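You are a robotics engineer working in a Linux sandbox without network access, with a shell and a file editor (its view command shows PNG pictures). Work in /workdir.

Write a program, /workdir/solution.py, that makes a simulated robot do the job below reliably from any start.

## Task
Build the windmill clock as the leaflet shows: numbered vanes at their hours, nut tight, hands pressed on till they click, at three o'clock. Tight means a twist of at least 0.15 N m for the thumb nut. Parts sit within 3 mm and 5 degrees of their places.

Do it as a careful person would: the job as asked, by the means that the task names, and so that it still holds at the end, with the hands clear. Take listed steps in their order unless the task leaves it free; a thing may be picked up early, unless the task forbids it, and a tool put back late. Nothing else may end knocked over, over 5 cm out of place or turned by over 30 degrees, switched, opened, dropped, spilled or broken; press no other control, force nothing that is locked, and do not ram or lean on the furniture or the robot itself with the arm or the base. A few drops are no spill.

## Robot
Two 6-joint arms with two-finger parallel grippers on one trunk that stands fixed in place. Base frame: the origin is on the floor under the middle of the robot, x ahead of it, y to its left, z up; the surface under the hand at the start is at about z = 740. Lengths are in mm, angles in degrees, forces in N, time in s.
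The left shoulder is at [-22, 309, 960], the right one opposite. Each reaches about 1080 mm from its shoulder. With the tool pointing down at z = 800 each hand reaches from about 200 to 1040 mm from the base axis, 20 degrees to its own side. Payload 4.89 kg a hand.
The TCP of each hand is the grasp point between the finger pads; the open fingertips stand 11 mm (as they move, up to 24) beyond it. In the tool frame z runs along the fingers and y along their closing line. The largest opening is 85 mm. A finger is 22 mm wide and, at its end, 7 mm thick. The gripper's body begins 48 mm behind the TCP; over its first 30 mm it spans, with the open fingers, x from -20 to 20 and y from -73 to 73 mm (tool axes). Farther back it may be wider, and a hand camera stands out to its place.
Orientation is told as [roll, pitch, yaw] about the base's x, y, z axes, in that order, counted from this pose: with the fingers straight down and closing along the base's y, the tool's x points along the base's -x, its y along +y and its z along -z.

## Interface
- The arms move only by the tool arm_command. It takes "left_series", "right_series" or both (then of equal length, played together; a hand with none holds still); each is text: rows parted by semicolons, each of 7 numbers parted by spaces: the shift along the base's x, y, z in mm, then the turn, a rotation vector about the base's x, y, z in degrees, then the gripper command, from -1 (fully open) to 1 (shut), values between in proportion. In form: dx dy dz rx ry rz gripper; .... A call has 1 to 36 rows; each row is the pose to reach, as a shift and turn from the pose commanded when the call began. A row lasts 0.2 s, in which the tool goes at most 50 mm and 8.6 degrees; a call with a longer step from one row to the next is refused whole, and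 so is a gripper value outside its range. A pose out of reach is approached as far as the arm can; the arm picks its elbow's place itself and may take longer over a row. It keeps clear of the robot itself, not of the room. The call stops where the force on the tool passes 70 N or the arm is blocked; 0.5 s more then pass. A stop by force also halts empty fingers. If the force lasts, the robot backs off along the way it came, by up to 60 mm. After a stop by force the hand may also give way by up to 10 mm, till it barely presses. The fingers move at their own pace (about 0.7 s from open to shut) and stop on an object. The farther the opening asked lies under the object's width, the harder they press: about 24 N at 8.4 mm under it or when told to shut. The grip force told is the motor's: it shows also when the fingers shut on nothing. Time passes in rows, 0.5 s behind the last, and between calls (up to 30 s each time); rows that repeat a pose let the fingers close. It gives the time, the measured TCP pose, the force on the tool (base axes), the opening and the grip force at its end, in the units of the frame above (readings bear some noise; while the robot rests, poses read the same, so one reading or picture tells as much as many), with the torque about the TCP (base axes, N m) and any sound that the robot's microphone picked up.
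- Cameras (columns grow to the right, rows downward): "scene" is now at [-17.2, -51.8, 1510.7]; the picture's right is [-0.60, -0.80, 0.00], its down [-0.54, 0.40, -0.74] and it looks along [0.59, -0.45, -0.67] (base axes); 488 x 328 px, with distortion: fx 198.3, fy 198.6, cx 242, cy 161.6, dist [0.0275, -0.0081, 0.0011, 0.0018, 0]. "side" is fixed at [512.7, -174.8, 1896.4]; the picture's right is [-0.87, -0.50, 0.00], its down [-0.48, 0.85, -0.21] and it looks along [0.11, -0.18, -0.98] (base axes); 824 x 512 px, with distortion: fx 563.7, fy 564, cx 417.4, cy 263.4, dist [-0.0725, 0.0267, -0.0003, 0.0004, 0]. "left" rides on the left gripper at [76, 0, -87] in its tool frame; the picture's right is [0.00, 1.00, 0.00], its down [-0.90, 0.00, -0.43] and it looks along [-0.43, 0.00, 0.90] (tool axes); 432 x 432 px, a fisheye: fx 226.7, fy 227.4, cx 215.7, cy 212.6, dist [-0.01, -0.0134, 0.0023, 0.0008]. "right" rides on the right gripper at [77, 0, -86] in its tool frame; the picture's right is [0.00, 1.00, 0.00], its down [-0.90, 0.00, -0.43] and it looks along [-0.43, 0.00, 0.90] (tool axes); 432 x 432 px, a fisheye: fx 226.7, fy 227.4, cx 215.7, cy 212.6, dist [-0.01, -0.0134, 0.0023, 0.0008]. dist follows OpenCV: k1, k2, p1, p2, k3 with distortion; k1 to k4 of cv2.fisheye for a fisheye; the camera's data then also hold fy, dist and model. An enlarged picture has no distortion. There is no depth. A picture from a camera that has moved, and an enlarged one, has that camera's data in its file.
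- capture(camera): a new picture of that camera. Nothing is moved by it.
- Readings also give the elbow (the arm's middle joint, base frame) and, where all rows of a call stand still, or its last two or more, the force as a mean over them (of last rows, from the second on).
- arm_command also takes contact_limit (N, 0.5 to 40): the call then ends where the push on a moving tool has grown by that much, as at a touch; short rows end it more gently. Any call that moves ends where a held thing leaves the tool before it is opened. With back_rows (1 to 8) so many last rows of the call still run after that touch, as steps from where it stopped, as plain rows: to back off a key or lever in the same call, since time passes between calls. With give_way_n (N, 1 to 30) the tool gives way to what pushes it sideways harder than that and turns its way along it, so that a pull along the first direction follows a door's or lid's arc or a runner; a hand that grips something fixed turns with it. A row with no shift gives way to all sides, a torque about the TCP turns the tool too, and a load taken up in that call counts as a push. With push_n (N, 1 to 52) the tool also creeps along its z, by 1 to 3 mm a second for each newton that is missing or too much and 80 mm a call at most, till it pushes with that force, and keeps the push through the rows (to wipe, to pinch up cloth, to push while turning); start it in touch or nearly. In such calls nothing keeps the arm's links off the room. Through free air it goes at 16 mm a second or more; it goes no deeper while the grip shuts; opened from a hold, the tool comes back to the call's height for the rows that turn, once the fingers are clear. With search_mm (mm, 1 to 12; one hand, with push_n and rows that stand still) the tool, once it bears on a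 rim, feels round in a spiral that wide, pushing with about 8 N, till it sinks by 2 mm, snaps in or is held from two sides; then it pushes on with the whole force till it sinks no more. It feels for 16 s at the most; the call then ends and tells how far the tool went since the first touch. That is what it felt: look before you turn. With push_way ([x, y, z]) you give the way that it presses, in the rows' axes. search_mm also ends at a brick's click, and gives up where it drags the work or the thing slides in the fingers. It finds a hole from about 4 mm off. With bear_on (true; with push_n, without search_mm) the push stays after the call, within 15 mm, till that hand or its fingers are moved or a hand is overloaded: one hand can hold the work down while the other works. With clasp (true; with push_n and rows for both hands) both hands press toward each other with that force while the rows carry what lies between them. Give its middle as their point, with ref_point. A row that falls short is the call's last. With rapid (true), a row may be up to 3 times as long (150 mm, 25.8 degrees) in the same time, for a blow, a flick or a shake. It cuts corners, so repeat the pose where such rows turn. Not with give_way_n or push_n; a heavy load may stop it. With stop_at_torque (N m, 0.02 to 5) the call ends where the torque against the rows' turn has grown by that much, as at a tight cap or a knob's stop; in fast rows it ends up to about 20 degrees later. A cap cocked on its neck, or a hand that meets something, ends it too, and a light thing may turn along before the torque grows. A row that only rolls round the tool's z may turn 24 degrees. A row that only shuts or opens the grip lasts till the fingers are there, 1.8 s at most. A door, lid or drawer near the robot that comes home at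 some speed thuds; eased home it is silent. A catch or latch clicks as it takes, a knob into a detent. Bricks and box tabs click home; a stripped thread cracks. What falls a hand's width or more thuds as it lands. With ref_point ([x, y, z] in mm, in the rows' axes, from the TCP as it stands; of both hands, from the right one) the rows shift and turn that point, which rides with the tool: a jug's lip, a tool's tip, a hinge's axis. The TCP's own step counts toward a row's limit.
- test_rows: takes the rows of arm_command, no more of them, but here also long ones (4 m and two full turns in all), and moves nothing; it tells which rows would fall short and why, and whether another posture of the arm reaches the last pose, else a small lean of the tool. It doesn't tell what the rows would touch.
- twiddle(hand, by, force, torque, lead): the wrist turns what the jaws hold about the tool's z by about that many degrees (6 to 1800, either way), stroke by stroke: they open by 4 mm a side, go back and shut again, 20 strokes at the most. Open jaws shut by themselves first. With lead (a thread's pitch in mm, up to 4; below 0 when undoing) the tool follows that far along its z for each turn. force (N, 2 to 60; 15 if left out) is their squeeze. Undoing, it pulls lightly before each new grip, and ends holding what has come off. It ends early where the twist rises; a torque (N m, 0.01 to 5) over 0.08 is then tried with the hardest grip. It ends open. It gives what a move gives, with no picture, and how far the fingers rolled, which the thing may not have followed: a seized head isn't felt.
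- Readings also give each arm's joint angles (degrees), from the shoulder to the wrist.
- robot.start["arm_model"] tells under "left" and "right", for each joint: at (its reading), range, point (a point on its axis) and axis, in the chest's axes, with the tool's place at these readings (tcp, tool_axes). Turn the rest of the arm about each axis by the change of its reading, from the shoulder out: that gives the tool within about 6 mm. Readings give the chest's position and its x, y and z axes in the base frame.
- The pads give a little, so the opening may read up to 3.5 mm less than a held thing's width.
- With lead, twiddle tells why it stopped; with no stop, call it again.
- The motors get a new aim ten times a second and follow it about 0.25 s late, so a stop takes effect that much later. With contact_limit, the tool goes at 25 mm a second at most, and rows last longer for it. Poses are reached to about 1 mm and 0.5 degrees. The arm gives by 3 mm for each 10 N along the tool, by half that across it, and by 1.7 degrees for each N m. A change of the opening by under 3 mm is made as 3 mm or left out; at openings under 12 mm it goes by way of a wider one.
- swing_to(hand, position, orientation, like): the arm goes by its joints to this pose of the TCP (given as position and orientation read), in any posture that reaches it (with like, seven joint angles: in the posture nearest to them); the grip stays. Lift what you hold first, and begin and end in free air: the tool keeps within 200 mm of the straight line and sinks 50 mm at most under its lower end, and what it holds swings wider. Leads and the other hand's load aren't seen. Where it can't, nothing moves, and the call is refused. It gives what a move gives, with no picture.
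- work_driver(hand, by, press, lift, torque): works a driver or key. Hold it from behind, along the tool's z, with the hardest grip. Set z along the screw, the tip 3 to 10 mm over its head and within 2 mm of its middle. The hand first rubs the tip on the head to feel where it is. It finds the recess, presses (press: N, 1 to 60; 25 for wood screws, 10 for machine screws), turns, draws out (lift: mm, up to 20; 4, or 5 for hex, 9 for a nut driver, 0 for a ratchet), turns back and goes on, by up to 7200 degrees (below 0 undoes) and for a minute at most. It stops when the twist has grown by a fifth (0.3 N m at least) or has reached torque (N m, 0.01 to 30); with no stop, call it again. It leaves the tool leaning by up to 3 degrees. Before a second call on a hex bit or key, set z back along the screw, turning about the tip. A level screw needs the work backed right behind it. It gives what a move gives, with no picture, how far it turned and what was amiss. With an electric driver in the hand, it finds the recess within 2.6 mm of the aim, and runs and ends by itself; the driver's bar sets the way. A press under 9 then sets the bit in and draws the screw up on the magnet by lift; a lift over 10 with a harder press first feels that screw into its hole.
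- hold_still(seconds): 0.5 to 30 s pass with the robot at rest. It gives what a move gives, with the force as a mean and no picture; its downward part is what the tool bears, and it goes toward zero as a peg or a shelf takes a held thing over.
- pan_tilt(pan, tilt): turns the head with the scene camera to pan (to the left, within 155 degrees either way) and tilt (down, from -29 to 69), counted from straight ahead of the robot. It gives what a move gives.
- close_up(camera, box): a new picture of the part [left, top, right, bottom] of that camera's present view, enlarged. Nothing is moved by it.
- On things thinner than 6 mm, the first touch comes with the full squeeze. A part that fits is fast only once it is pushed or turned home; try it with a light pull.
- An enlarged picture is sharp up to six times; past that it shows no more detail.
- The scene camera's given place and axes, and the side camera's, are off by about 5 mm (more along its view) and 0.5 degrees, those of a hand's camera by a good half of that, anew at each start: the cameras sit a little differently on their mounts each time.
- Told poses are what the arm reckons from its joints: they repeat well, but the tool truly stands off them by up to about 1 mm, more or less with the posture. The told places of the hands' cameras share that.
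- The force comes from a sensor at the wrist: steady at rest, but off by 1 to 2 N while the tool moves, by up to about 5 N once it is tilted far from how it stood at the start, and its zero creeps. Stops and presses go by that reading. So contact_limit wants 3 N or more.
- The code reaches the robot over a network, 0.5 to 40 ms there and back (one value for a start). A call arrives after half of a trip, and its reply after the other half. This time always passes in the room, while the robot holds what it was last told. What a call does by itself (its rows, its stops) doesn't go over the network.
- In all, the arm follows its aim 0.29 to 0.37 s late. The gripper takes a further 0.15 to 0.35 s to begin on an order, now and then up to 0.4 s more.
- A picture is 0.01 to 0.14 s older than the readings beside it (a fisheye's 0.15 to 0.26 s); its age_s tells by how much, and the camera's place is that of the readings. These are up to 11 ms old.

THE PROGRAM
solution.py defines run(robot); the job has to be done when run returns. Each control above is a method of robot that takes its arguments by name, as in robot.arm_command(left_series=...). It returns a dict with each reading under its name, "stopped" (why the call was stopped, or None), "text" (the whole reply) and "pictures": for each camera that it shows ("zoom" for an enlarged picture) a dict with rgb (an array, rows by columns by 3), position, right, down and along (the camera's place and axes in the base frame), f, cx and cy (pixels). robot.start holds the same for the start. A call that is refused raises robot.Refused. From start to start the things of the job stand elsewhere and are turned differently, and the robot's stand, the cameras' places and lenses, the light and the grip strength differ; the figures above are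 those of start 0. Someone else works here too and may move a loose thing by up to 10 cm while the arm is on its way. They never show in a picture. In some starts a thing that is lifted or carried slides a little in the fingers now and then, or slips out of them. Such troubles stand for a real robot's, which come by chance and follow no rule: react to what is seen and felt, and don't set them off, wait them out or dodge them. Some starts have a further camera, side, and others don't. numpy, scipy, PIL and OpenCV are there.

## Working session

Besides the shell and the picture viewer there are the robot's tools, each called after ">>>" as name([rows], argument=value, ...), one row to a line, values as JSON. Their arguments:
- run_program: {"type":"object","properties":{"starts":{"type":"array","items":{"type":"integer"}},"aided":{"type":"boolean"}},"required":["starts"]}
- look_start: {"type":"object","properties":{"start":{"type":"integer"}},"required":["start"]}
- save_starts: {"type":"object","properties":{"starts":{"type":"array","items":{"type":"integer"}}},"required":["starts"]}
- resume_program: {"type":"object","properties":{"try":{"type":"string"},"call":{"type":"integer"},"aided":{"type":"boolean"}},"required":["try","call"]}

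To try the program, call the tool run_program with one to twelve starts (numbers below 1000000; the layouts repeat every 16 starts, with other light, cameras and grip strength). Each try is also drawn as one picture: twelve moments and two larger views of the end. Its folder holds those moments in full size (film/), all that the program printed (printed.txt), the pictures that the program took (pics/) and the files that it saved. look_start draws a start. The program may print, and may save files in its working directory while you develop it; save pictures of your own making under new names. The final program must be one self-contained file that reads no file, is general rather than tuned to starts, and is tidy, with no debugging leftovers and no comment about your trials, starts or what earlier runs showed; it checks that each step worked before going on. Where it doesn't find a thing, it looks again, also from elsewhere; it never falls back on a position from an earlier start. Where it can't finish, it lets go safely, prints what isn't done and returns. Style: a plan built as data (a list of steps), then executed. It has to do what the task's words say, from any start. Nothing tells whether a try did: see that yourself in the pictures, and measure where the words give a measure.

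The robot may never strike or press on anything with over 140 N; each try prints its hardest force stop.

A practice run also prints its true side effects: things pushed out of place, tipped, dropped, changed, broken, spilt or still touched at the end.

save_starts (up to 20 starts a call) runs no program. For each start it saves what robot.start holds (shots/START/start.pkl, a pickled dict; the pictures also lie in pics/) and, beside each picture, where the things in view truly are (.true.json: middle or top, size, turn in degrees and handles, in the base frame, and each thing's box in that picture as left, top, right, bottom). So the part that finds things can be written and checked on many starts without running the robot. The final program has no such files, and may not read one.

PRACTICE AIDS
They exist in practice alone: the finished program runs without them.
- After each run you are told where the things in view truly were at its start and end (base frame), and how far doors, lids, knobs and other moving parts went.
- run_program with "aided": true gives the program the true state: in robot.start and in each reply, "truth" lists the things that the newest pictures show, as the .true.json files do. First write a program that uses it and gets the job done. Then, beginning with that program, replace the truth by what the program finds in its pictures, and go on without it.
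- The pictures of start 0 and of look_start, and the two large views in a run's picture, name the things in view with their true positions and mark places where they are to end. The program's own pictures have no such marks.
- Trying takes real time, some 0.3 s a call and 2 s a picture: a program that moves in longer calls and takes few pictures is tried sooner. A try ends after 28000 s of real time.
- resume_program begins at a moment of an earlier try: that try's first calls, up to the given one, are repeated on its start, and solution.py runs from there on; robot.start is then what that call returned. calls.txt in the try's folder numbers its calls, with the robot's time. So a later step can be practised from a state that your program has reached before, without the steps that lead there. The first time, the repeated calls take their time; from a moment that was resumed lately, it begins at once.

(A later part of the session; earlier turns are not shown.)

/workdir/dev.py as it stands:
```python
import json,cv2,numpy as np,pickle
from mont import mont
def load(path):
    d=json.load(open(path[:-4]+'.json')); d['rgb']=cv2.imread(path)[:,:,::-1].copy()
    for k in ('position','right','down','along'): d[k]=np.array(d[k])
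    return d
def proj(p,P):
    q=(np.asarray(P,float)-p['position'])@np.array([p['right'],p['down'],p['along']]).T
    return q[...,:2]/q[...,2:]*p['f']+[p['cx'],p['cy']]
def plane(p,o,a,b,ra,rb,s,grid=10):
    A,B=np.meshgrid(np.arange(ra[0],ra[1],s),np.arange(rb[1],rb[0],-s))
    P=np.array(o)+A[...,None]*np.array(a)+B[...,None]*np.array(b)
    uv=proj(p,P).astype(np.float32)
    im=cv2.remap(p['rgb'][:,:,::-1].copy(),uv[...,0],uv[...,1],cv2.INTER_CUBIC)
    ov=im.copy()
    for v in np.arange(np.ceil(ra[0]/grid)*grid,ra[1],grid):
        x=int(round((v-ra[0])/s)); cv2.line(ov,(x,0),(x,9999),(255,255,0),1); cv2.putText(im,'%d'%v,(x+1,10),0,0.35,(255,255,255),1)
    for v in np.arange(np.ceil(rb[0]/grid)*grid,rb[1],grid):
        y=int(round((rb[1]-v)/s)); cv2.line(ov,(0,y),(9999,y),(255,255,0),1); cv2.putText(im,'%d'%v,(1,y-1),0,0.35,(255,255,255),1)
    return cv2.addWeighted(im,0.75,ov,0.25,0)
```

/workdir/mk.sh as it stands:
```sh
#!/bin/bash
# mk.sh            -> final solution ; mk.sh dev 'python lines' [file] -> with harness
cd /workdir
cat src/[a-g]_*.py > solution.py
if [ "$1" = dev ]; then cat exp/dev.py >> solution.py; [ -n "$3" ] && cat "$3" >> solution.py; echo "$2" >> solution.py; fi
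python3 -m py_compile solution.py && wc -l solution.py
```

>>> resume_program(try="045_start154", call=253)

```text
start 154: the program ran to its end; ended at 723 s after 191 calls; force stops 0; side effects: none; picture: runs/046_start154/film.png
truly, at the start (base frame, mm): plain vane middle [439.0, -551.0, 753.0], turned -135.0 degrees; plain vane middle [743.0, -247.0, 753.0], turned -135.0 degrees; number three vane middle [902.0, -314.0, 754.0], turned 45.0 degrees; plain vane middle [345.0, -645.0, 753.0], turned -135.0 degrees; plain vane middle [789.0, -201.0, 753.0], turned 45.0 degrees; number six vane middle [392.0, -598.0, 754.0], turned 45.0 degrees; plain vane middle [895.0, -58.0, 752.0], turned 64.0 degrees; plain vane middle [856.0, -360.0, 753.0], turned -135.0 degrees; number nine vane middle [836.0, -154.0, 754.0], turned -135.0 degrees; plain vane middle [949.0, -267.0, 753.0], turned -135.0 degrees; plain vane middle [974.0, -144.0, 753.0], turned -40.0 degrees; hub cover middle [534.0, -696.0, 757.0], turned -135.0 degrees; thumb nut middle [251.0, -702.0, 752.0], turned -14.0 degrees; hour hand middle [440.0, -744.0, 754.0], turned -45.0 degrees; minute hand middle [415.0, -781.0, 754.0], turned 45.0 degrees
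truly, at the end (base frame, mm): plain vane middle [675.0, -548.0, 773.0], turned -165.0 degrees; plain vane middle [562.0, -484.0, 773.0], turned 105.0 degrees; number three vane middle [586.0, -525.0, 774.0], turned 135.0 degrees; plain vane middle [675.0, -371.0, 773.0], turned -15.0 degrees; plain vane middle [562.0, -436.0, 773.0], turned 75.0 degrees; number six vane middle [587.0, -394.0, 774.0], turned 45.0 degrees; plain vane middle [740.0, -436.0, 773.0], turned -75.0 degrees; plain vane middle [628.0, -549.0, 773.0], turned 165.0 degrees; number nine vane middle [716.0, -395.0, 774.0], turned -45.0 degrees; plain vane middle [628.0, -371.0, 773.0], turned 15.0 degrees; plain vane middle [741.0, -484.0, 773.0], turned -105.0 degrees; hub cover middle [652.0, -460.0, 786.0], turned -111.0 degrees; thumb nut middle [652.0, -460.0, 799.0], turned 22.0 degrees; hour hand middle [629.0, -483.0, 811.0], turned -134.0 degrees; minute hand middle [687.0, -495.0, 822.0], turned -134.0 degrees; clock frame middle [664.0, -472.0, 787.0], turned -135.0 degrees
The nut is tight: it bore 0.31 N m.
reached step 22 of 22 calls 444 t 722.8 real 1495
```

```bash
cd /workdir && ./mk.sh dev ''
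```

```text
1919 solution.py
```

>>> run_program(starts=[170,160,162,164,166,169,175,163,165,167,173,186])

```text
start 170: the program ran to its end; ended at 692 s after 433 calls; force stops 0; side effects: none; picture: runs/047_start170/film.png
truly, at the start (base frame, mm): plain vane middle [439.0, -551.0, 753.0], turned -135.0 degrees; plain vane middle [743.0, -247.0, 753.0], turned -135.0 degrees; number three vane middle [902.0, -314.0, 754.0], turned 45.0 degrees; plain vane middle [345.0, -645.0, 753.0], turned -135.0 degrees; plain vane middle [789.0, -201.0, 753.0], turned 45.0 degrees; number six vane middle [392.0, -598.0, 754.0], turned 45.0 degrees; plain vane middle [895.0, -58.0, 752.0], turned 64.0 degrees; plain vane middle [856.0, -360.0, 753.0], turned -135.0 degrees; number nine vane middle [836.0, -154.0, 754.0], turned -135.0 degrees; plain vane middle [949.0, -267.0, 753.0], turned -135.0 degrees; plain vane middle [974.0, -144.0, 753.0], turned -40.0 degrees; hub cover middle [534.0, -696.0, 757.0], turned -135.0 degrees; thumb nut middle [251.0, -702.0, 752.0], turned -14.0 degrees; hour hand middle [440.0, -744.0, 754.0], turned -45.0 degrees; minute hand middle [415.0, -781.0, 754.0], turned 45.0 degrees
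truly, at the end (base frame, mm): plain vane middle [675.0, -550.0, 773.0], turned -165.0 degrees; plain vane middle [563.0, -483.0, 773.0], turned 105.0 degrees; number three vane middle [586.0, -525.0, 774.0], turned 134.0 degrees; plain vane middle [677.0, -372.0, 773.0], turned -16.0 degrees; plain vane middle [563.0, -436.0, 773.0], turned 74.0 degrees; number six vane middle [587.0, -395.0, 774.0], turned 45.0 degrees; plain vane middle [741.0, -438.0, 773.0], turned -76.0 degrees; plain vane middle [628.0, -549.0, 773.0], turned 165.0 degrees; number nine vane middle [718.0, -396.0, 774.0], turned -46.0 degrees; plain vane middle [629.0, -371.0, 773.0], turned 15.0 degrees; plain vane middle [741.0, -485.0, 773.0], turned -105.0 degrees; hub cover middle [652.0, -461.0, 786.0], turned -111.0 degrees; thumb nut middle [652.0, -460.0, 799.0], turned 24.0 degrees; hour hand middle [629.0, -483.0, 811.0], turned -136.0 degrees; minute hand middle [687.0, -496.0, 822.0], turned -135.0 degrees; clock frame middle [664.0, -473.0, 787.0], turned -136.0 degrees
The nut is tight: it bore 0.27 N m.
reached step 22 of 22 calls 433 t 692.1 real 1442

start 160: the program ran to its end; ended at 923 s after 573 calls; force stops 0; side effects: none; picture: runs/047_start160/film.png
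truly, at the start (base frame, mm): plain vane middle [439.0, -551.0, 753.0], turned -135.0 degrees; plain vane middle [743.0, -247.0, 753.0], turned -135.0 degrees; number three vane middle [902.0, -314.0, 754.0], turned 45.0 degrees; plain vane middle [345.0, -645.0, 753.0], turned -135.0 degrees; plain vane middle [789.0, -201.0, 753.0], turned 45.0 degrees; number six vane middle [392.0, -598.0, 754.0], turned 45.0 degrees; plain vane middle [934.0, -92.0, 753.0], turned 149.0 degrees; plain vane middle [856.0, -360.0, 753.0], turned -135.0 degrees; number nine vane middle [836.0, -154.0, 754.0], turned -135.0 degrees; plain vane middle [949.0, -267.0, 753.0], turned -135.0 degrees; plain vane middle [1027.0, -177.0, 749.0], turned -135.0 degrees; hub cover middle [562.0, -712.0, 757.0], turned 20.0 degrees; thumb nut middle [311.0, -713.0, 754.0], turned 162.0 degrees; hour hand middle [440.0, -744.0, 754.0], turned -45.0 degrees; minute hand middle [351.0, -794.0, 754.0], turned 93.0 degrees; clock frame middle [663.0, -471.0, 787.0], turned -135.0 degrees
truly, at the end (base frame, mm): plain vane middle [674.0, -548.0, 773.0], turned -166.0 degrees; plain vane middle [626.0, -547.0, 773.0], turned 164.0 degrees; number three vane middle [585.0, -522.0, 774.0], turned 134.0 degrees; plain vane middle [562.0, -481.0, 773.0], turned 104.0 degrees; plain vane middle [563.0, -433.0, 773.0], turned 74.0 degrees; number six vane middle [588.0, -393.0, 774.0], turned 44.0 degrees; plain vane middle [677.0, -370.0, 773.0], turned -16.0 degrees; plain vane middle [741.0, -436.0, 773.0], turned -76.0 degrees; number nine vane middle [718.0, -395.0, 774.0], turned -46.0 degrees; plain vane middle [630.0, -369.0, 773.0], turned 14.0 degrees; plain vane middle [740.0, -484.0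, 773.0], turned -106.0 degrees; hub cover middle [652.0, -459.0, 786.0], turned 11.0 degrees; thumb nut middle [652.0, -459.0, 799.0], turned 142.0 degrees; hour hand middle [628.0, -481.0, 811.0], turned -136.0 degrees; minute hand middle [686.0, -494.0, 822.0], turned -136.0 degrees; clock frame middle [663.0, -471.0, 787.0], turned -136.0 degrees
set vane (III at 3): the III slipped out of the fingers
The nut is tight: it bore 0.30 N m.
reached step 22 of 22 calls 573 t 922.5 real 2249

start 162: the program ran to its end; ended at 767 s after 464 calls; force stops 0; side effects: none; picture: runs/047_start162/film.png
truly, at the start (base frame, mm): plain vane middle [700.0, -180.0, 753.0], turned -90.0 degrees; plain vane middle [700.0, 250.0, 753.0], turned -90.0 degrees; number three vane middle [860.0, 316.0, 754.0], turned 90.0 degrees; plain vane middle [700.0, -312.0, 753.0], turned -90.0 degrees; plain vane middle [700.0, 316.0, 753.0], turned 90.0 degrees; number six vane middle [700.0, -246.0, 754.0], turned 90.0 degrees; plain vane middle [700.0, 448.0, 753.0], turned 90.0 degrees; plain vane middle [860.0, 250.0, 753.0], turned -90.0 degrees; number nine vane middle [700.0, 382.0, 754.0], turned -90.0 degrees; plain vane middle [860.0, 382.0, 753.0], turned -90.0 degrees; plain vane middle [970.0, 510.0, 748.0], turned -159.0 degrees; hub cover middle [844.0, -214.0, 757.0], turned -179.0 degrees; thumb nut middle [699.0, -411.0, 754.0], turned 28.0 degrees; hour hand middle [838.0, -315.0, 754.0], turned 0.0 degrees; minute hand middle [894.0, -428.0, 745.0], turned -95.0 degrees; clock frame middle [802.0, 35.0, 787.0], turned -90.0 degrees
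truly, at the end (base frame, mm): plain vane middle [833.0, -49.0, 773.0], turned -151.0 degrees; plain vane middle [740.0, -46.0, 773.0], turned 148.0 degrees; number three vane middle [786.0, -60.0, 774.0], turned 178.0 degrees; plain vane middle [838.0, 111.0, 773.0], turned -32.0 degrees; plain vane middle [707.0, -11.0, 773.0], turned 118.0 degrees; number six vane middle [697.0, 36.0, 774.0], turned 88.0 degrees; plain vane middle [711.0, 81.0, 773.0], turned 58.0 degrees; plain vane middle [867.0, -16.0, 773.0], turned -122.0 degrees; number nine vane middle [792.0, 125.0, 774.0], turned -1.0 degrees; plain vane middle [745.0, 114.0, 773.0], turned 29.0 degrees; plain vane middle [870.0, 76.0, 773.0], turned -61.0 degrees; hub cover middle [789.0, 33.0, 786.0], turned -159.0 degrees; thumb nut middle [789.0, 33.0, 799.0], turned 8.0 degrees; hour hand middle [788.0, 0.0, 811.0], turned -92.0 degrees; minute hand middle [838.0, 31.0, 822.0], turned -92.0 degrees
The nut is tight: it bore 0.26 N m.
reached step 22 of 22 calls 464 t 767.4 real 1565

start 164: the program ran to its end; ended at 796 s after 499 calls; force stops 0; side effects: none; picture: runs/047_start164/film.png
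truly, at the start (base frame, mm): plain vane middle [700.0, -180.0, 753.0], turned -90.0 degrees; plain vane middle [700.0, 250.0, 753.0], turned -90.0 degrees; number three vane middle [860.0, 316.0, 754.0], turned 90.0 degrees; plain vane middle [700.0, -312.0, 753.0], turned -90.0 degrees; plain vane middle [700.0, 316.0, 753.0], turned 90.0 degrees; number six vane middle [700.0, -246.0, 754.0], turned 90.0 degrees; plain vane middle [687.0, 469.0, 753.0], turned 116.0 degrees; plain vane middle [860.0, 250.0, 753.0], turned -90.0 degrees; number nine vane middle [700.0, 382.0, 754.0], turned -90.0 degrees; plain vane middle [860.0, 382.0, 753.0], turned -90.0 degrees; plain vane middle [847.0, 493.0, 753.0], turned -144.0 degrees; hub cover middle [860.0, -208.0, 757.0], turned 0.0 degrees; thumb nut middle [746.0, -422.0, 751.0], turned -56.0 degrees; hour hand middle [838.0, -315.0, 754.0], turned 0.0 degrees; minute hand middle [855.0, -370.0, 754.0], turned -90.0 degrees; clock frame middle [802.0, 35.0, 787.0], turned -90.0 degrees
truly, at the end (base frame, mm): plain vane middle [864.0, -10.0, 773.0], turned -120.0 degrees; plain vane middle [739.0, -44.0, 773.0], turned 150.0 degrees; number three vane middle [784.0, -56.0, 774.0], turned 180.0 degrees; plain vane middle [830.0, -44.0, 773.0], turned -150.0 degrees; plain vane middle [705.0, 82.0, 773.0], turned 60.0 degrees; number six vane middle [692.0, 36.0, 774.0], turned 90.0 degrees; plain vane middle [831.0, 115.0, 773.0], turned -30.0 degrees; plain vane middle [705.0, -11.0, 773.0], turned 120.0 degrees; number nine vane middle [785.0, 128.0, 774.0], turned 0.0 degrees; plain vane middle [739.0, 115.0, 773.0], turned 30.0 degrees; plain vane middle [865.0, 81.0, 773.0], turned -60.0 degrees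; hub cover middle [785.0, 36.0, 786.0], turned 25.0 degrees; thumb nut middle [785.0, 36.0, 799.0], turned -19.0 degrees; hour hand middle [785.0, 3.0, 811.0], turned -89.0 degrees; minute hand middle [835.0, 35.0, 822.0], turned -90.0 degrees
set vane (plain at 1): the fingers did not get hold of the plain
The nut is tight: it bore 0.28 N m.
reached step 22 of 22 calls 499 t 795.9 real 1714

start 166: the program ran to its end; ended at 779 s after 478 calls; force stops 0; side effects: none; picture: runs/047_start166/film.png
truly, at the start (base frame, mm): plain vane middle [704.0, -195.0, 753.0], turned -91.0 degrees; plain vane middle [750.0, 200.0, 753.0], turned -90.0 degrees; number three vane middle [910.0, 266.0, 754.0], turned 90.0 degrees; plain vane middle [750.0, -362.0, 753.0], turned -90.0 degrees; plain vane middle [750.0, 266.0, 753.0], turned 90.0 degrees; number six vane middle [750.0, -296.0, 754.0], turned 90.0 degrees; plain vane middle [757.0, 455.0, 751.0], turned -151.0 degrees; plain vane middle [910.0, 200.0, 753.0], turned -90.0 degrees; number nine vane middle [750.0, 332.0, 754.0], turned -90.0 degrees; plain vane middle [910.0, 332.0, 753.0], turned -90.0 degrees; plain vane middle [995.0, 450.0, 751.0], turned -123.0 degrees; hub cover middle [920.0, -265.0, 757.0], turned -90.0 degrees; thumb nut middle [769.0, -446.0, 754.0], turned 103.0 degrees; hour hand middle [888.0, -365.0, 754.0], turned 0.0 degrees; minute hand middle [901.0, -473.0, 745.0], turned -88.0 degrees; clock frame middle [852.0, -15.0, 787.0], turned -90.0 degrees
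truly, at the end (base frame, mm): plain vane middle [916.0, -61.0, 773.0], turned -120.0 degrees; plain vane middle [790.0, -96.0, 773.0], turned 151.0 degrees; number three vane middle [836.0, -108.0, 774.0], turned 180.0 degrees; plain vane middle [882.0, -95.0, 773.0], turned -150.0 degrees; plain vane middle [756.0, 31.0, 773.0], turned 60.0 degrees; number six vane middle [744.0, -16.0, 774.0], turned 91.0 degrees; plain vane middle [881.0, 65.0, 773.0], turned -30.0 degrees; plain vane middle [756.0, -62.0, 773.0], turned 120.0 degrees; number nine vane middle [835.0, 77.0, 774.0], turned 0.0 degrees; plain vane middle [789.0, 64.0, 773.0], turned 30.0 degrees; plain vane middle [915.0, 31.0, 773.0], turned -60.0 degrees; hub cover middle [836.0, -16.0, 786.0], turned -85.0 degrees; thumb nut middle [836.0, -15.0, 799.0], turned 69.0 degrees; hour hand middle [836.0, -48.0, 811.0], turned -90.0 degrees; minute hand middle [885.0, -15.0, 822.0], turned -90.0 degrees
The nut is tight: it bore 0.28 N m.
reached step 22 of 22 calls 478 t 778.6 real 1706

start 169: the program ran to its end; ended at 1234 s after 750 calls; force stops 0; side effects: none; picture: runs/047_start169/film.png
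truly, at the start (base frame, mm): plain vane middle [750.0, -180.0, 753.0], turned -90.0 degrees; plain vane middle [750.0, 250.0, 753.0], turned -90.0 degrees; number three vane middle [910.0, 316.0, 754.0], turned 90.0 degrees; plain vane middle [750.0, -312.0, 753.0], turned -90.0 degrees; plain vane middle [750.0, 316.0, 753.0], turned 90.0 degrees; number six vane middle [750.0, -246.0, 754.0], turned 90.0 degrees; plain vane middle [745.0, 487.0, 753.0], turned -128.0 degrees; plain vane middle [910.0, 250.0, 753.0], turned -90.0 degrees; number nine vane middle [750.0, 382.0, 754.0], turned -90.0 degrees; plain vane middle [910.0, 382.0, 753.0], turned -90.0 degrees; plain vane middle [952.0, 480.0, 753.0], turned 135.0 degrees; hub cover middle [949.0, -206.0, 757.0], turned -2.0 degrees; thumb nut middle [794.0, -380.0, 754.0], turned 117.0 degrees; hour hand middle [914.0, -314.0, 754.0], turned 22.0 degrees; minute hand middle [851.0, -465.0, 750.0], turned 170.0 degrees; clock frame middle [852.0, 35.0, 787.0], turned -90.0 degrees
truly, at the end (base frame, mm): plain vane middle [914.0, 84.0, 773.0], turned -60.0 degrees; plain vane middle [880.0, -43.0, 773.0], turned -150.0 degrees; number three vane middle [834.0, -55.0, 774.0], turned -180.0 degrees; plain vane middle [880.0, 117.0, 773.0], turned -30.0 degrees; plain vane middle [788.0, -43.0, 773.0], turned 150.0 degrees; number six vane middle [742.0, 37.0, 774.0], turned 90.0 degrees; plain vane middle [787.0, 117.0, 773.0], turned 30.0 degrees; plain vane middle [914.0, -9.0, 773.0], turned -120.0 degrees; number nine vane middle [834.0, 129.0, 774.0], turned 0.0 degrees; plain vane middle [754.0, -9.0, 773.0], turned 120.0 degrees; plain vane middle [754.0, 83.0, 773.0], turned 60.0 degrees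; hub cover middle [834.0, 38.0, 786.0], turned -12.0 degrees; thumb nut middle [834.0, 37.0, 799.0], turned 98.0 degrees; hour hand middle [834.0, 5.0, 811.0], turned -90.0 degrees; minute hand middle [884.0, 37.0, 822.0], turned -90.0 degrees
set vane (VI at 6): the VI slipped out of the fingers
set vane (VI at 6): the VI does not go down on its place
set vane (VI at 6): the fingers did not get hold of the VI
set vane (VI at 6): the fingers did not get hold of the VI
set vane (VI at 6): the VI is not seen well enough to be grasped
set vane (VI at 6): the VI is not seen well enough to be grasped
set vane (plain at 10): the plain does not go down on its place
set vane (plain at 11): the plain slipped out of the fingers
The nut is tight: it bore 0.29 N m.
reached step 22 of 22 calls 750 t 1234.0 real 2385

start 175: the program ran to its end; ended at 770 s after 472 calls; force stops 0; side effects: none; picture: runs/047_start175/film.png
truly, at the start (base frame, mm): plain vane middle [750.0, -230.0, 753.0], turned -90.0 degrees; plain vane middle [750.0, 200.0, 753.0], turned -90.0 degrees; number three vane middle [910.0, 266.0, 754.0], turned 90.0 degrees; plain vane middle [750.0, -362.0, 753.0], turned -90.0 degrees; plain vane middle [750.0, 266.0, 753.0], turned 90.0 degrees; number six vane middle [750.0, -296.0, 754.0], turned 90.0 degrees; plain vane middle [724.0, 434.0, 753.0], turned -137.0 degrees; plain vane middle [910.0, 200.0, 753.0], turned -90.0 degrees; number nine vane middle [750.0, 332.0, 754.0], turned -90.0 degrees; plain vane middle [910.0, 332.0, 753.0], turned -90.0 degrees; plain vane middle [957.0, 457.0, 751.0], turned -133.0 degrees; hub cover middle [920.0, -265.0, 757.0], turned -90.0 degrees; thumb nut middle [800.0, -463.0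, 754.0], turned 1.0 degrees; hour hand middle [888.0, -365.0, 754.0], turned 0.0 degrees; minute hand middle [925.0, -446.0, 754.0], turned 113.0 degrees; clock frame middle [852.0, -15.0, 787.0], turned -90.0 degrees
truly, at the end (base frame, mm): plain vane middle [914.0, 32.0, 773.0], turned -60.0 degrees; plain vane middle [881.0, -94.0, 773.0], turned -150.0 degrees; number three vane middle [835.0, -106.0, 774.0], turned -180.0 degrees; plain vane middle [915.0, -60.0, 773.0], turned -120.0 degrees; plain vane middle [755.0, -61.0, 773.0], turned 120.0 degrees; number six vane middle [743.0, -15.0, 774.0], turned 90.0 degrees; plain vane middle [755.0, 31.0, 773.0], turned 60.0 degrees; plain vane middle [789.0, -94.0, 773.0], turned 150.0 degrees; number nine vane middle [835.0, 78.0, 774.0], turned 0.0 degrees; plain vane middle [788.0, 65.0, 773.0], turned 30.0 degrees; plain vane middle [880.0, 65.0, 773.0], turned -30.0 degrees; hub cover middle [835.0, -14.0, 786.0], turned -65.0 degrees; thumb nut middle [835.0, -15.0, 799.0], turned -32.0 degrees; hour hand middle [835.0, -47.0, 811.0], turned -90.0 degrees; minute hand middle [885.0, -15.0, 822.0], turned -90.0 degrees
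The nut is tight: it bore 0.26 N m.
reached step 22 of 22 calls 472 t 769.5 real 1540

start 163: the program ran to its end; ended at 768 s after 461 calls; force stops 0; side effects: none; picture: runs/047_start163/film.png
truly, at the start (base frame, mm): plain vane middle [750.0, -230.0, 753.0], turned -90.0 degrees; plain vane middle [750.0, 200.0, 753.0], turned -90.0 degrees; number three vane middle [910.0, 266.0, 754.0], turned 90.0 degrees; plain vane middle [750.0, -362.0, 753.0], turned -90.0 degrees; plain vane middle [750.0, 266.0, 753.0], turned 90.0 degrees; number six vane middle [750.0, -296.0, 754.0], turned 90.0 degrees; plain vane middle [738.0, 439.0, 753.0], turned -123.0 degrees; plain vane middle [910.0, 200.0, 753.0], turned -90.0 degrees; number nine vane middle [750.0, 332.0, 754.0], turned -90.0 degrees; plain vane middle [910.0, 332.0, 753.0], turned -90.0 degrees; plain vane middle [910.0, 398.0, 753.0], turned 90.0 degrees; hub cover middle [920.0, -265.0, 757.0], turned -90.0 degrees; thumb nut middle [745.0, -430.0, 754.0], turned -90.0 degrees; hour hand middle [888.0, -365.0, 754.0], turned 0.0 degrees; minute hand middle [904.0, -449.0, 754.0], turned -91.0 degrees
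truly, at the end (base frame, mm): plain vane middle [913.0, -62.0, 773.0], turned -120.0 degrees; plain vane middle [788.0, -96.0, 773.0], turned 150.0 degrees; number three vane middle [834.0, -108.0, 774.0], turned -180.0 degrees; plain vane middle [880.0, -96.0, 773.0], turned -149.0 degrees; plain vane middle [753.0, 30.0, 773.0], turned 60.0 degrees; number six vane middle [741.0, -16.0, 774.0], turned 90.0 degrees; plain vane middle [913.0, 30.0, 773.0], turned -60.0 degrees; plain vane middle [754.0, -63.0, 773.0], turned 121.0 degrees; number nine vane middle [833.0, 76.0, 774.0], turned 0.0 degrees; plain vane middle [787.0, 63.0, 773.0], turned 31.0 degrees; plain vane middle [879.0, 64.0, 773.0], turned -29.0 degrees; hub cover middle [834.0, -17.0, 786.0], turned -65.0 degrees; thumb nut middle [833.0, -16.0, 799.0], turned -111.0 degrees; hour hand middle [834.0, -49.0, 811.0], turned -89.0 degrees; minute hand middle [883.0, -15.0, 822.0], turned -89.0 degrees
The nut is tight: it bore 0.28 N m.
reached step 22 of 22 calls 461 t 767.7 real 1582

start 165: the program ran to its end; ended at 787 s after 468 calls; force stops 0; side effects: none; picture: runs/047_start165/film.png
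truly, at the start (base frame, mm): plain vane middle [750.0, -180.0, 753.0], turned -90.0 degrees; plain vane middle [750.0, 250.0, 753.0], turned -90.0 degrees; number three vane middle [910.0, 316.0, 754.0], turned 90.0 degrees; plain vane middle [750.0, -312.0, 753.0], turned -90.0 degrees; plain vane middle [750.0, 316.0, 753.0], turned 90.0 degrees; number six vane middle [750.0, -246.0, 754.0], turned 90.0 degrees; plain vane middle [689.0, 483.0, 754.0], turned -6.0 degrees; plain vane middle [910.0, 250.0, 753.0], turned -90.0 degrees; number nine vane middle [750.0, 382.0, 754.0], turned -90.0 degrees; plain vane middle [910.0, 382.0, 753.0], turned -90.0 degrees; plain vane middle [910.0, 448.0, 753.0], turned 90.0 degrees; hub cover middle [920.0, -215.0, 757.0], turned -90.0 degrees; thumb nut middle [726.0, -386.0, 754.0], turned -176.0 degrees; hour hand middle [888.0, -315.0, 754.0], turned 0.0 degrees; minute hand middle [834.0, -452.0, 745.0], turned 108.0 degrees
truly, at the end (base frame, mm): plain vane middle [913.0, -13.0, 773.0], turned -120.0 degrees; plain vane middle [879.0, -46.0, 773.0], turned -150.0 degrees; number three vane middle [833.0, -58.0, 774.0], turned 180.0 degrees; plain vane middle [913.0, 79.0, 773.0], turned -61.0 degrees; plain vane middle [753.0, -12.0, 773.0], turned 120.0 degrees; number six vane middle [741.0, 34.0, 774.0], turned 90.0 degrees; plain vane middle [880.0, 113.0, 773.0], turned -30.0 degrees; plain vane middle [787.0, -46.0, 773.0], turned 150.0 degrees; number nine vane middle [834.0, 126.0, 774.0], turned 0.0 degrees; plain vane middle [788.0, 114.0, 773.0], turned 30.0 degrees; plain vane middle [754.0, 80.0, 773.0], turned 60.0 degrees; hub cover middle [834.0, 33.0, 786.0], turned -85.0 degrees;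 thumb nut middle [833.0, 34.0, 799.0], turned 158.0 degrees; hour hand middle [834.0, 1.0, 811.0], turned -90.0 degrees; minute hand middle [883.0, 34.0, 822.0], turned -89.0 degrees
The nut is tight: it bore 0.26 N m.
reached step 22 of 22 calls 468 t 787.3 real 1537

start 167: the program ran to its end; ended at 805 s after 494 calls; force stops 0; side effects: none; picture: runs/047_start167/film.png
truly, at the start (base frame, mm): plain vane middle [750.0, -230.0, 753.0], turned -90.0 degrees; plain vane middle [750.0, 200.0, 753.0], turned -90.0 degrees; number three vane middle [910.0, 266.0, 754.0], turned 90.0 degrees; plain vane middle [750.0, -362.0, 753.0], turned -90.0 degrees; plain vane middle [750.0, 266.0, 753.0], turned 90.0 degrees; number six vane middle [750.0, -296.0, 754.0], turned 90.0 degrees; plain vane middle [727.0, 458.0, 751.0], turned 139.0 degrees; plain vane middle [910.0, 200.0, 753.0], turned -90.0 degrees; number nine vane middle [750.0, 332.0, 754.0], turned -90.0 degrees; plain vane middle [910.0, 332.0, 753.0], turned -90.0 degrees; plain vane middle [922.0, 400.0, 753.0], turned 89.0 degrees; hub cover middle [931.0, -476.0, 755.0], turned 41.0 degrees; thumb nut middle [765.0, -495.0, 745.0], turned -94.0 degrees; hour hand middle [888.0, -365.0, 754.0], turned 0.0 degrees; minute hand middle [771.0, -425.0, 754.0], turned 83.0 degrees; clock frame middle [852.0, -15.0, 787.0], turned -90.0 degrees
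truly, at the end (base frame, mm): plain vane middle [914.0, -61.0, 773.0], turned -120.0 degrees; plain vane middle [788.0, -95.0, 773.0], turned 150.0 degrees; number three vane middle [834.0, -107.0, 774.0], turned -180.0 degrees; plain vane middle [880.0, -95.0, 773.0], turned -150.0 degrees; plain vane middle [754.0, 31.0, 773.0], turned 60.0 degrees; number six vane middle [741.0, -15.0, 774.0], turned 90.0 degrees; plain vane middle [914.0, 32.0, 773.0], turned -59.0 degrees; plain vane middle [754.0, -62.0, 773.0], turned 120.0 degrees; number nine vane middle [834.0, 77.0, 774.0], turned 0.0 degrees; plain vane middle [787.0, 65.0, 773.0], turned 30.0 degrees; plain vane middle [879.0, 65.0, 773.0], turned -30.0 degrees; hub cover middle [833.0, -15.0, 786.0], turned 26.0 degrees; thumb nut middle [834.0, -15.0, 799.0], turned -110.0 degrees; hour hand middle [834.0, -48.0, 811.0], turned -90.0 degrees; minute hand middle [884.0, -15.0, 822.0], turned -90.0 degrees
The nut is tight: it bore 0.22 N m.
reached step 22 of 22 calls 494 t 805.3 real 1583

start 173: the program ran to its end; ended at 855 s after 528 calls; force stops 0; side effects: none; picture: runs/047_start173/film.png
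truly, at the start (base frame, mm): plain vane middle [800.0, -180.0, 753.0], turned -90.0 degrees; plain vane middle [800.0, 250.0, 753.0], turned -90.0 degrees; number three vane middle [960.0, 316.0, 754.0], turned 90.0 degrees; plain vane middle [800.0, -312.0, 753.0], turned -90.0 degrees; plain vane middle [800.0, 316.0, 753.0], turned 90.0 degrees; number six vane middle [800.0, -246.0, 754.0], turned 90.0 degrees; plain vane middle [786.0, 482.0, 753.0], turned -87.0 degrees; plain vane middle [960.0, 250.0, 753.0], turned -90.0 degrees; number nine vane middle [800.0, 382.0, 754.0], turned -90.0 degrees; plain vane middle [960.0, 382.0, 753.0], turned -90.0 degrees; plain vane middle [960.0, 448.0, 753.0], turned 90.0 degrees; hub cover middle [959.0, -215.0, 757.0], turned -89.0 degrees; thumb nut middle [812.0, -401.0, 754.0], turned 47.0 degrees; hour hand middle [938.0, -315.0, 754.0], turned 0.0 degrees; minute hand middle [965.0, -434.0, 754.0], turned 151.0 degrees
truly, at the end (base frame, mm): plain vane middle [930.0, -47.0, 773.0], turned -151.0 degrees; plain vane middle [965.0, -15.0, 773.0], turned -121.0 degrees; number three vane middle [883.0, -59.0, 774.0], turned 179.0 degrees; plain vane middle [838.0, -47.0, 773.0], turned 149.0 degrees; plain vane middle [804.0, -12.0, 773.0], turned 119.0 degrees; number six vane middle [793.0, 34.0, 774.0], turned 89.0 degrees; plain vane middle [840.0, 113.0, 773.0], turned 29.0 degrees; plain vane middle [932.0, 112.0, 773.0], turned -31.0 degrees; number nine vane middle [887.0, 125.0, 774.0], turned -1.0 degrees; plain vane middle [966.0, 78.0, 773.0], turned -60.0 degrees; plain vane middle [806.0, 80.0, 773.0], turned 59.0 degrees; hub cover middle [885.0, 32.0, 786.0], turned -78.0 degrees;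 thumb nut middle [885.0, 33.0, 799.0], turned 38.0 degrees; hour hand middle [885.0, 0.0, 811.0], turned -91.0 degrees; minute hand middle [935.0, 32.0, 822.0], turned -91.0 degrees; door middle [100.0, -622.0, 999.0], turned to 0.0 degrees (shut 0.0, open 100.0)
truly, parts that move: door turns from 0 (shut) to 100 (open) degrees: 0 at the start, 0 to 0 on the way, 0 at the end
set vane (plain at 11): the plain slipped out of the fingers
The nut is tight: it bore 0.28 N m.
press hand (hour hand at 3): the hour hand slipped out of the fingers
reached step 22 of 22 calls 528 t 854.8 real 1751

start 186: the program ran to its end; ended at 811 s after 511 calls; force stops 0; side effects: none; picture: runs/047_start186/film.png
truly, at the start (base frame, mm): plain vane middle [439.0, -551.0, 753.0], turned -135.0 degrees; plain vane middle [743.0, -247.0, 753.0], turned -135.0 degrees; number three vane middle [902.0, -314.0, 754.0], turned 45.0 degrees; plain vane middle [345.0, -645.0, 753.0], turned -135.0 degrees; plain vane middle [789.0, -201.0, 753.0], turned 45.0 degrees; number six vane middle [392.0, -598.0, 754.0], turned 45.0 degrees; plain vane middle [895.0, -58.0, 752.0], turned 64.0 degrees; plain vane middle [856.0, -360.0, 753.0], turned -135.0 degrees; number nine vane middle [836.0, -154.0, 754.0], turned -135.0 degrees; plain vane middle [949.0, -267.0, 753.0], turned -135.0 degrees; plain vane middle [974.0, -144.0, 753.0], turned -40.0 degrees; hub cover middle [534.0, -696.0, 757.0], turned -135.0 degrees; thumb nut middle [251.0, -702.0, 752.0], turned -14.0 degrees; hour hand middle [440.0, -744.0, 754.0], turned -45.0 degrees; minute hand middle [415.0, -781.0, 754.0], turned 45.0 degrees
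truly, at the end (base frame, mm): plain vane middle [627.0, -548.0, 773.0], turned 165.0 degrees; plain vane middle [562.0, -482.0, 773.0], turned 105.0 degrees; number three vane middle [586.0, -524.0, 774.0], turned 135.0 degrees; plain vane middle [676.0, -369.0, 773.0], turned -15.0 degrees; plain vane middle [563.0, -434.0, 773.0], turned 75.0 degrees; number six vane middle [587.0, -393.0, 774.0], turned 45.0 degrees; plain vane middle [741.0, -435.0, 773.0], turned -75.0 degrees; plain vane middle [675.0, -548.0, 773.0], turned -166.0 degrees; number nine vane middle [717.0, -394.0, 774.0], turned -45.0 degrees; plain vane middle [628.0, -369.0, 773.0], turned 15.0 degrees; plain vane middle [741.0, -483.0, 773.0], turned -105.0 degrees; hub cover middle [652.0, -458.0, 786.0], turned -110.0 degrees; thumb nut middle [652.0, -459.0, 799.0], turned 54.0 degrees; hour hand middle [629.0, -482.0, 811.0], turned -135.0 degrees; minute hand middle [687.0, -494.0, 822.0], turned -135.0 degrees; clock frame middle [664.0, -471.0, 787.0], turned -135.0 degrees
set vane (plain at 1): the fingers did not get hold of the plain
set vane (plain at 11): the plain slipped out of the fingers
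The nut is tight: it bore 0.26 N m.
reached step 22 of 22 calls 511 t 811.0 real 1705
```

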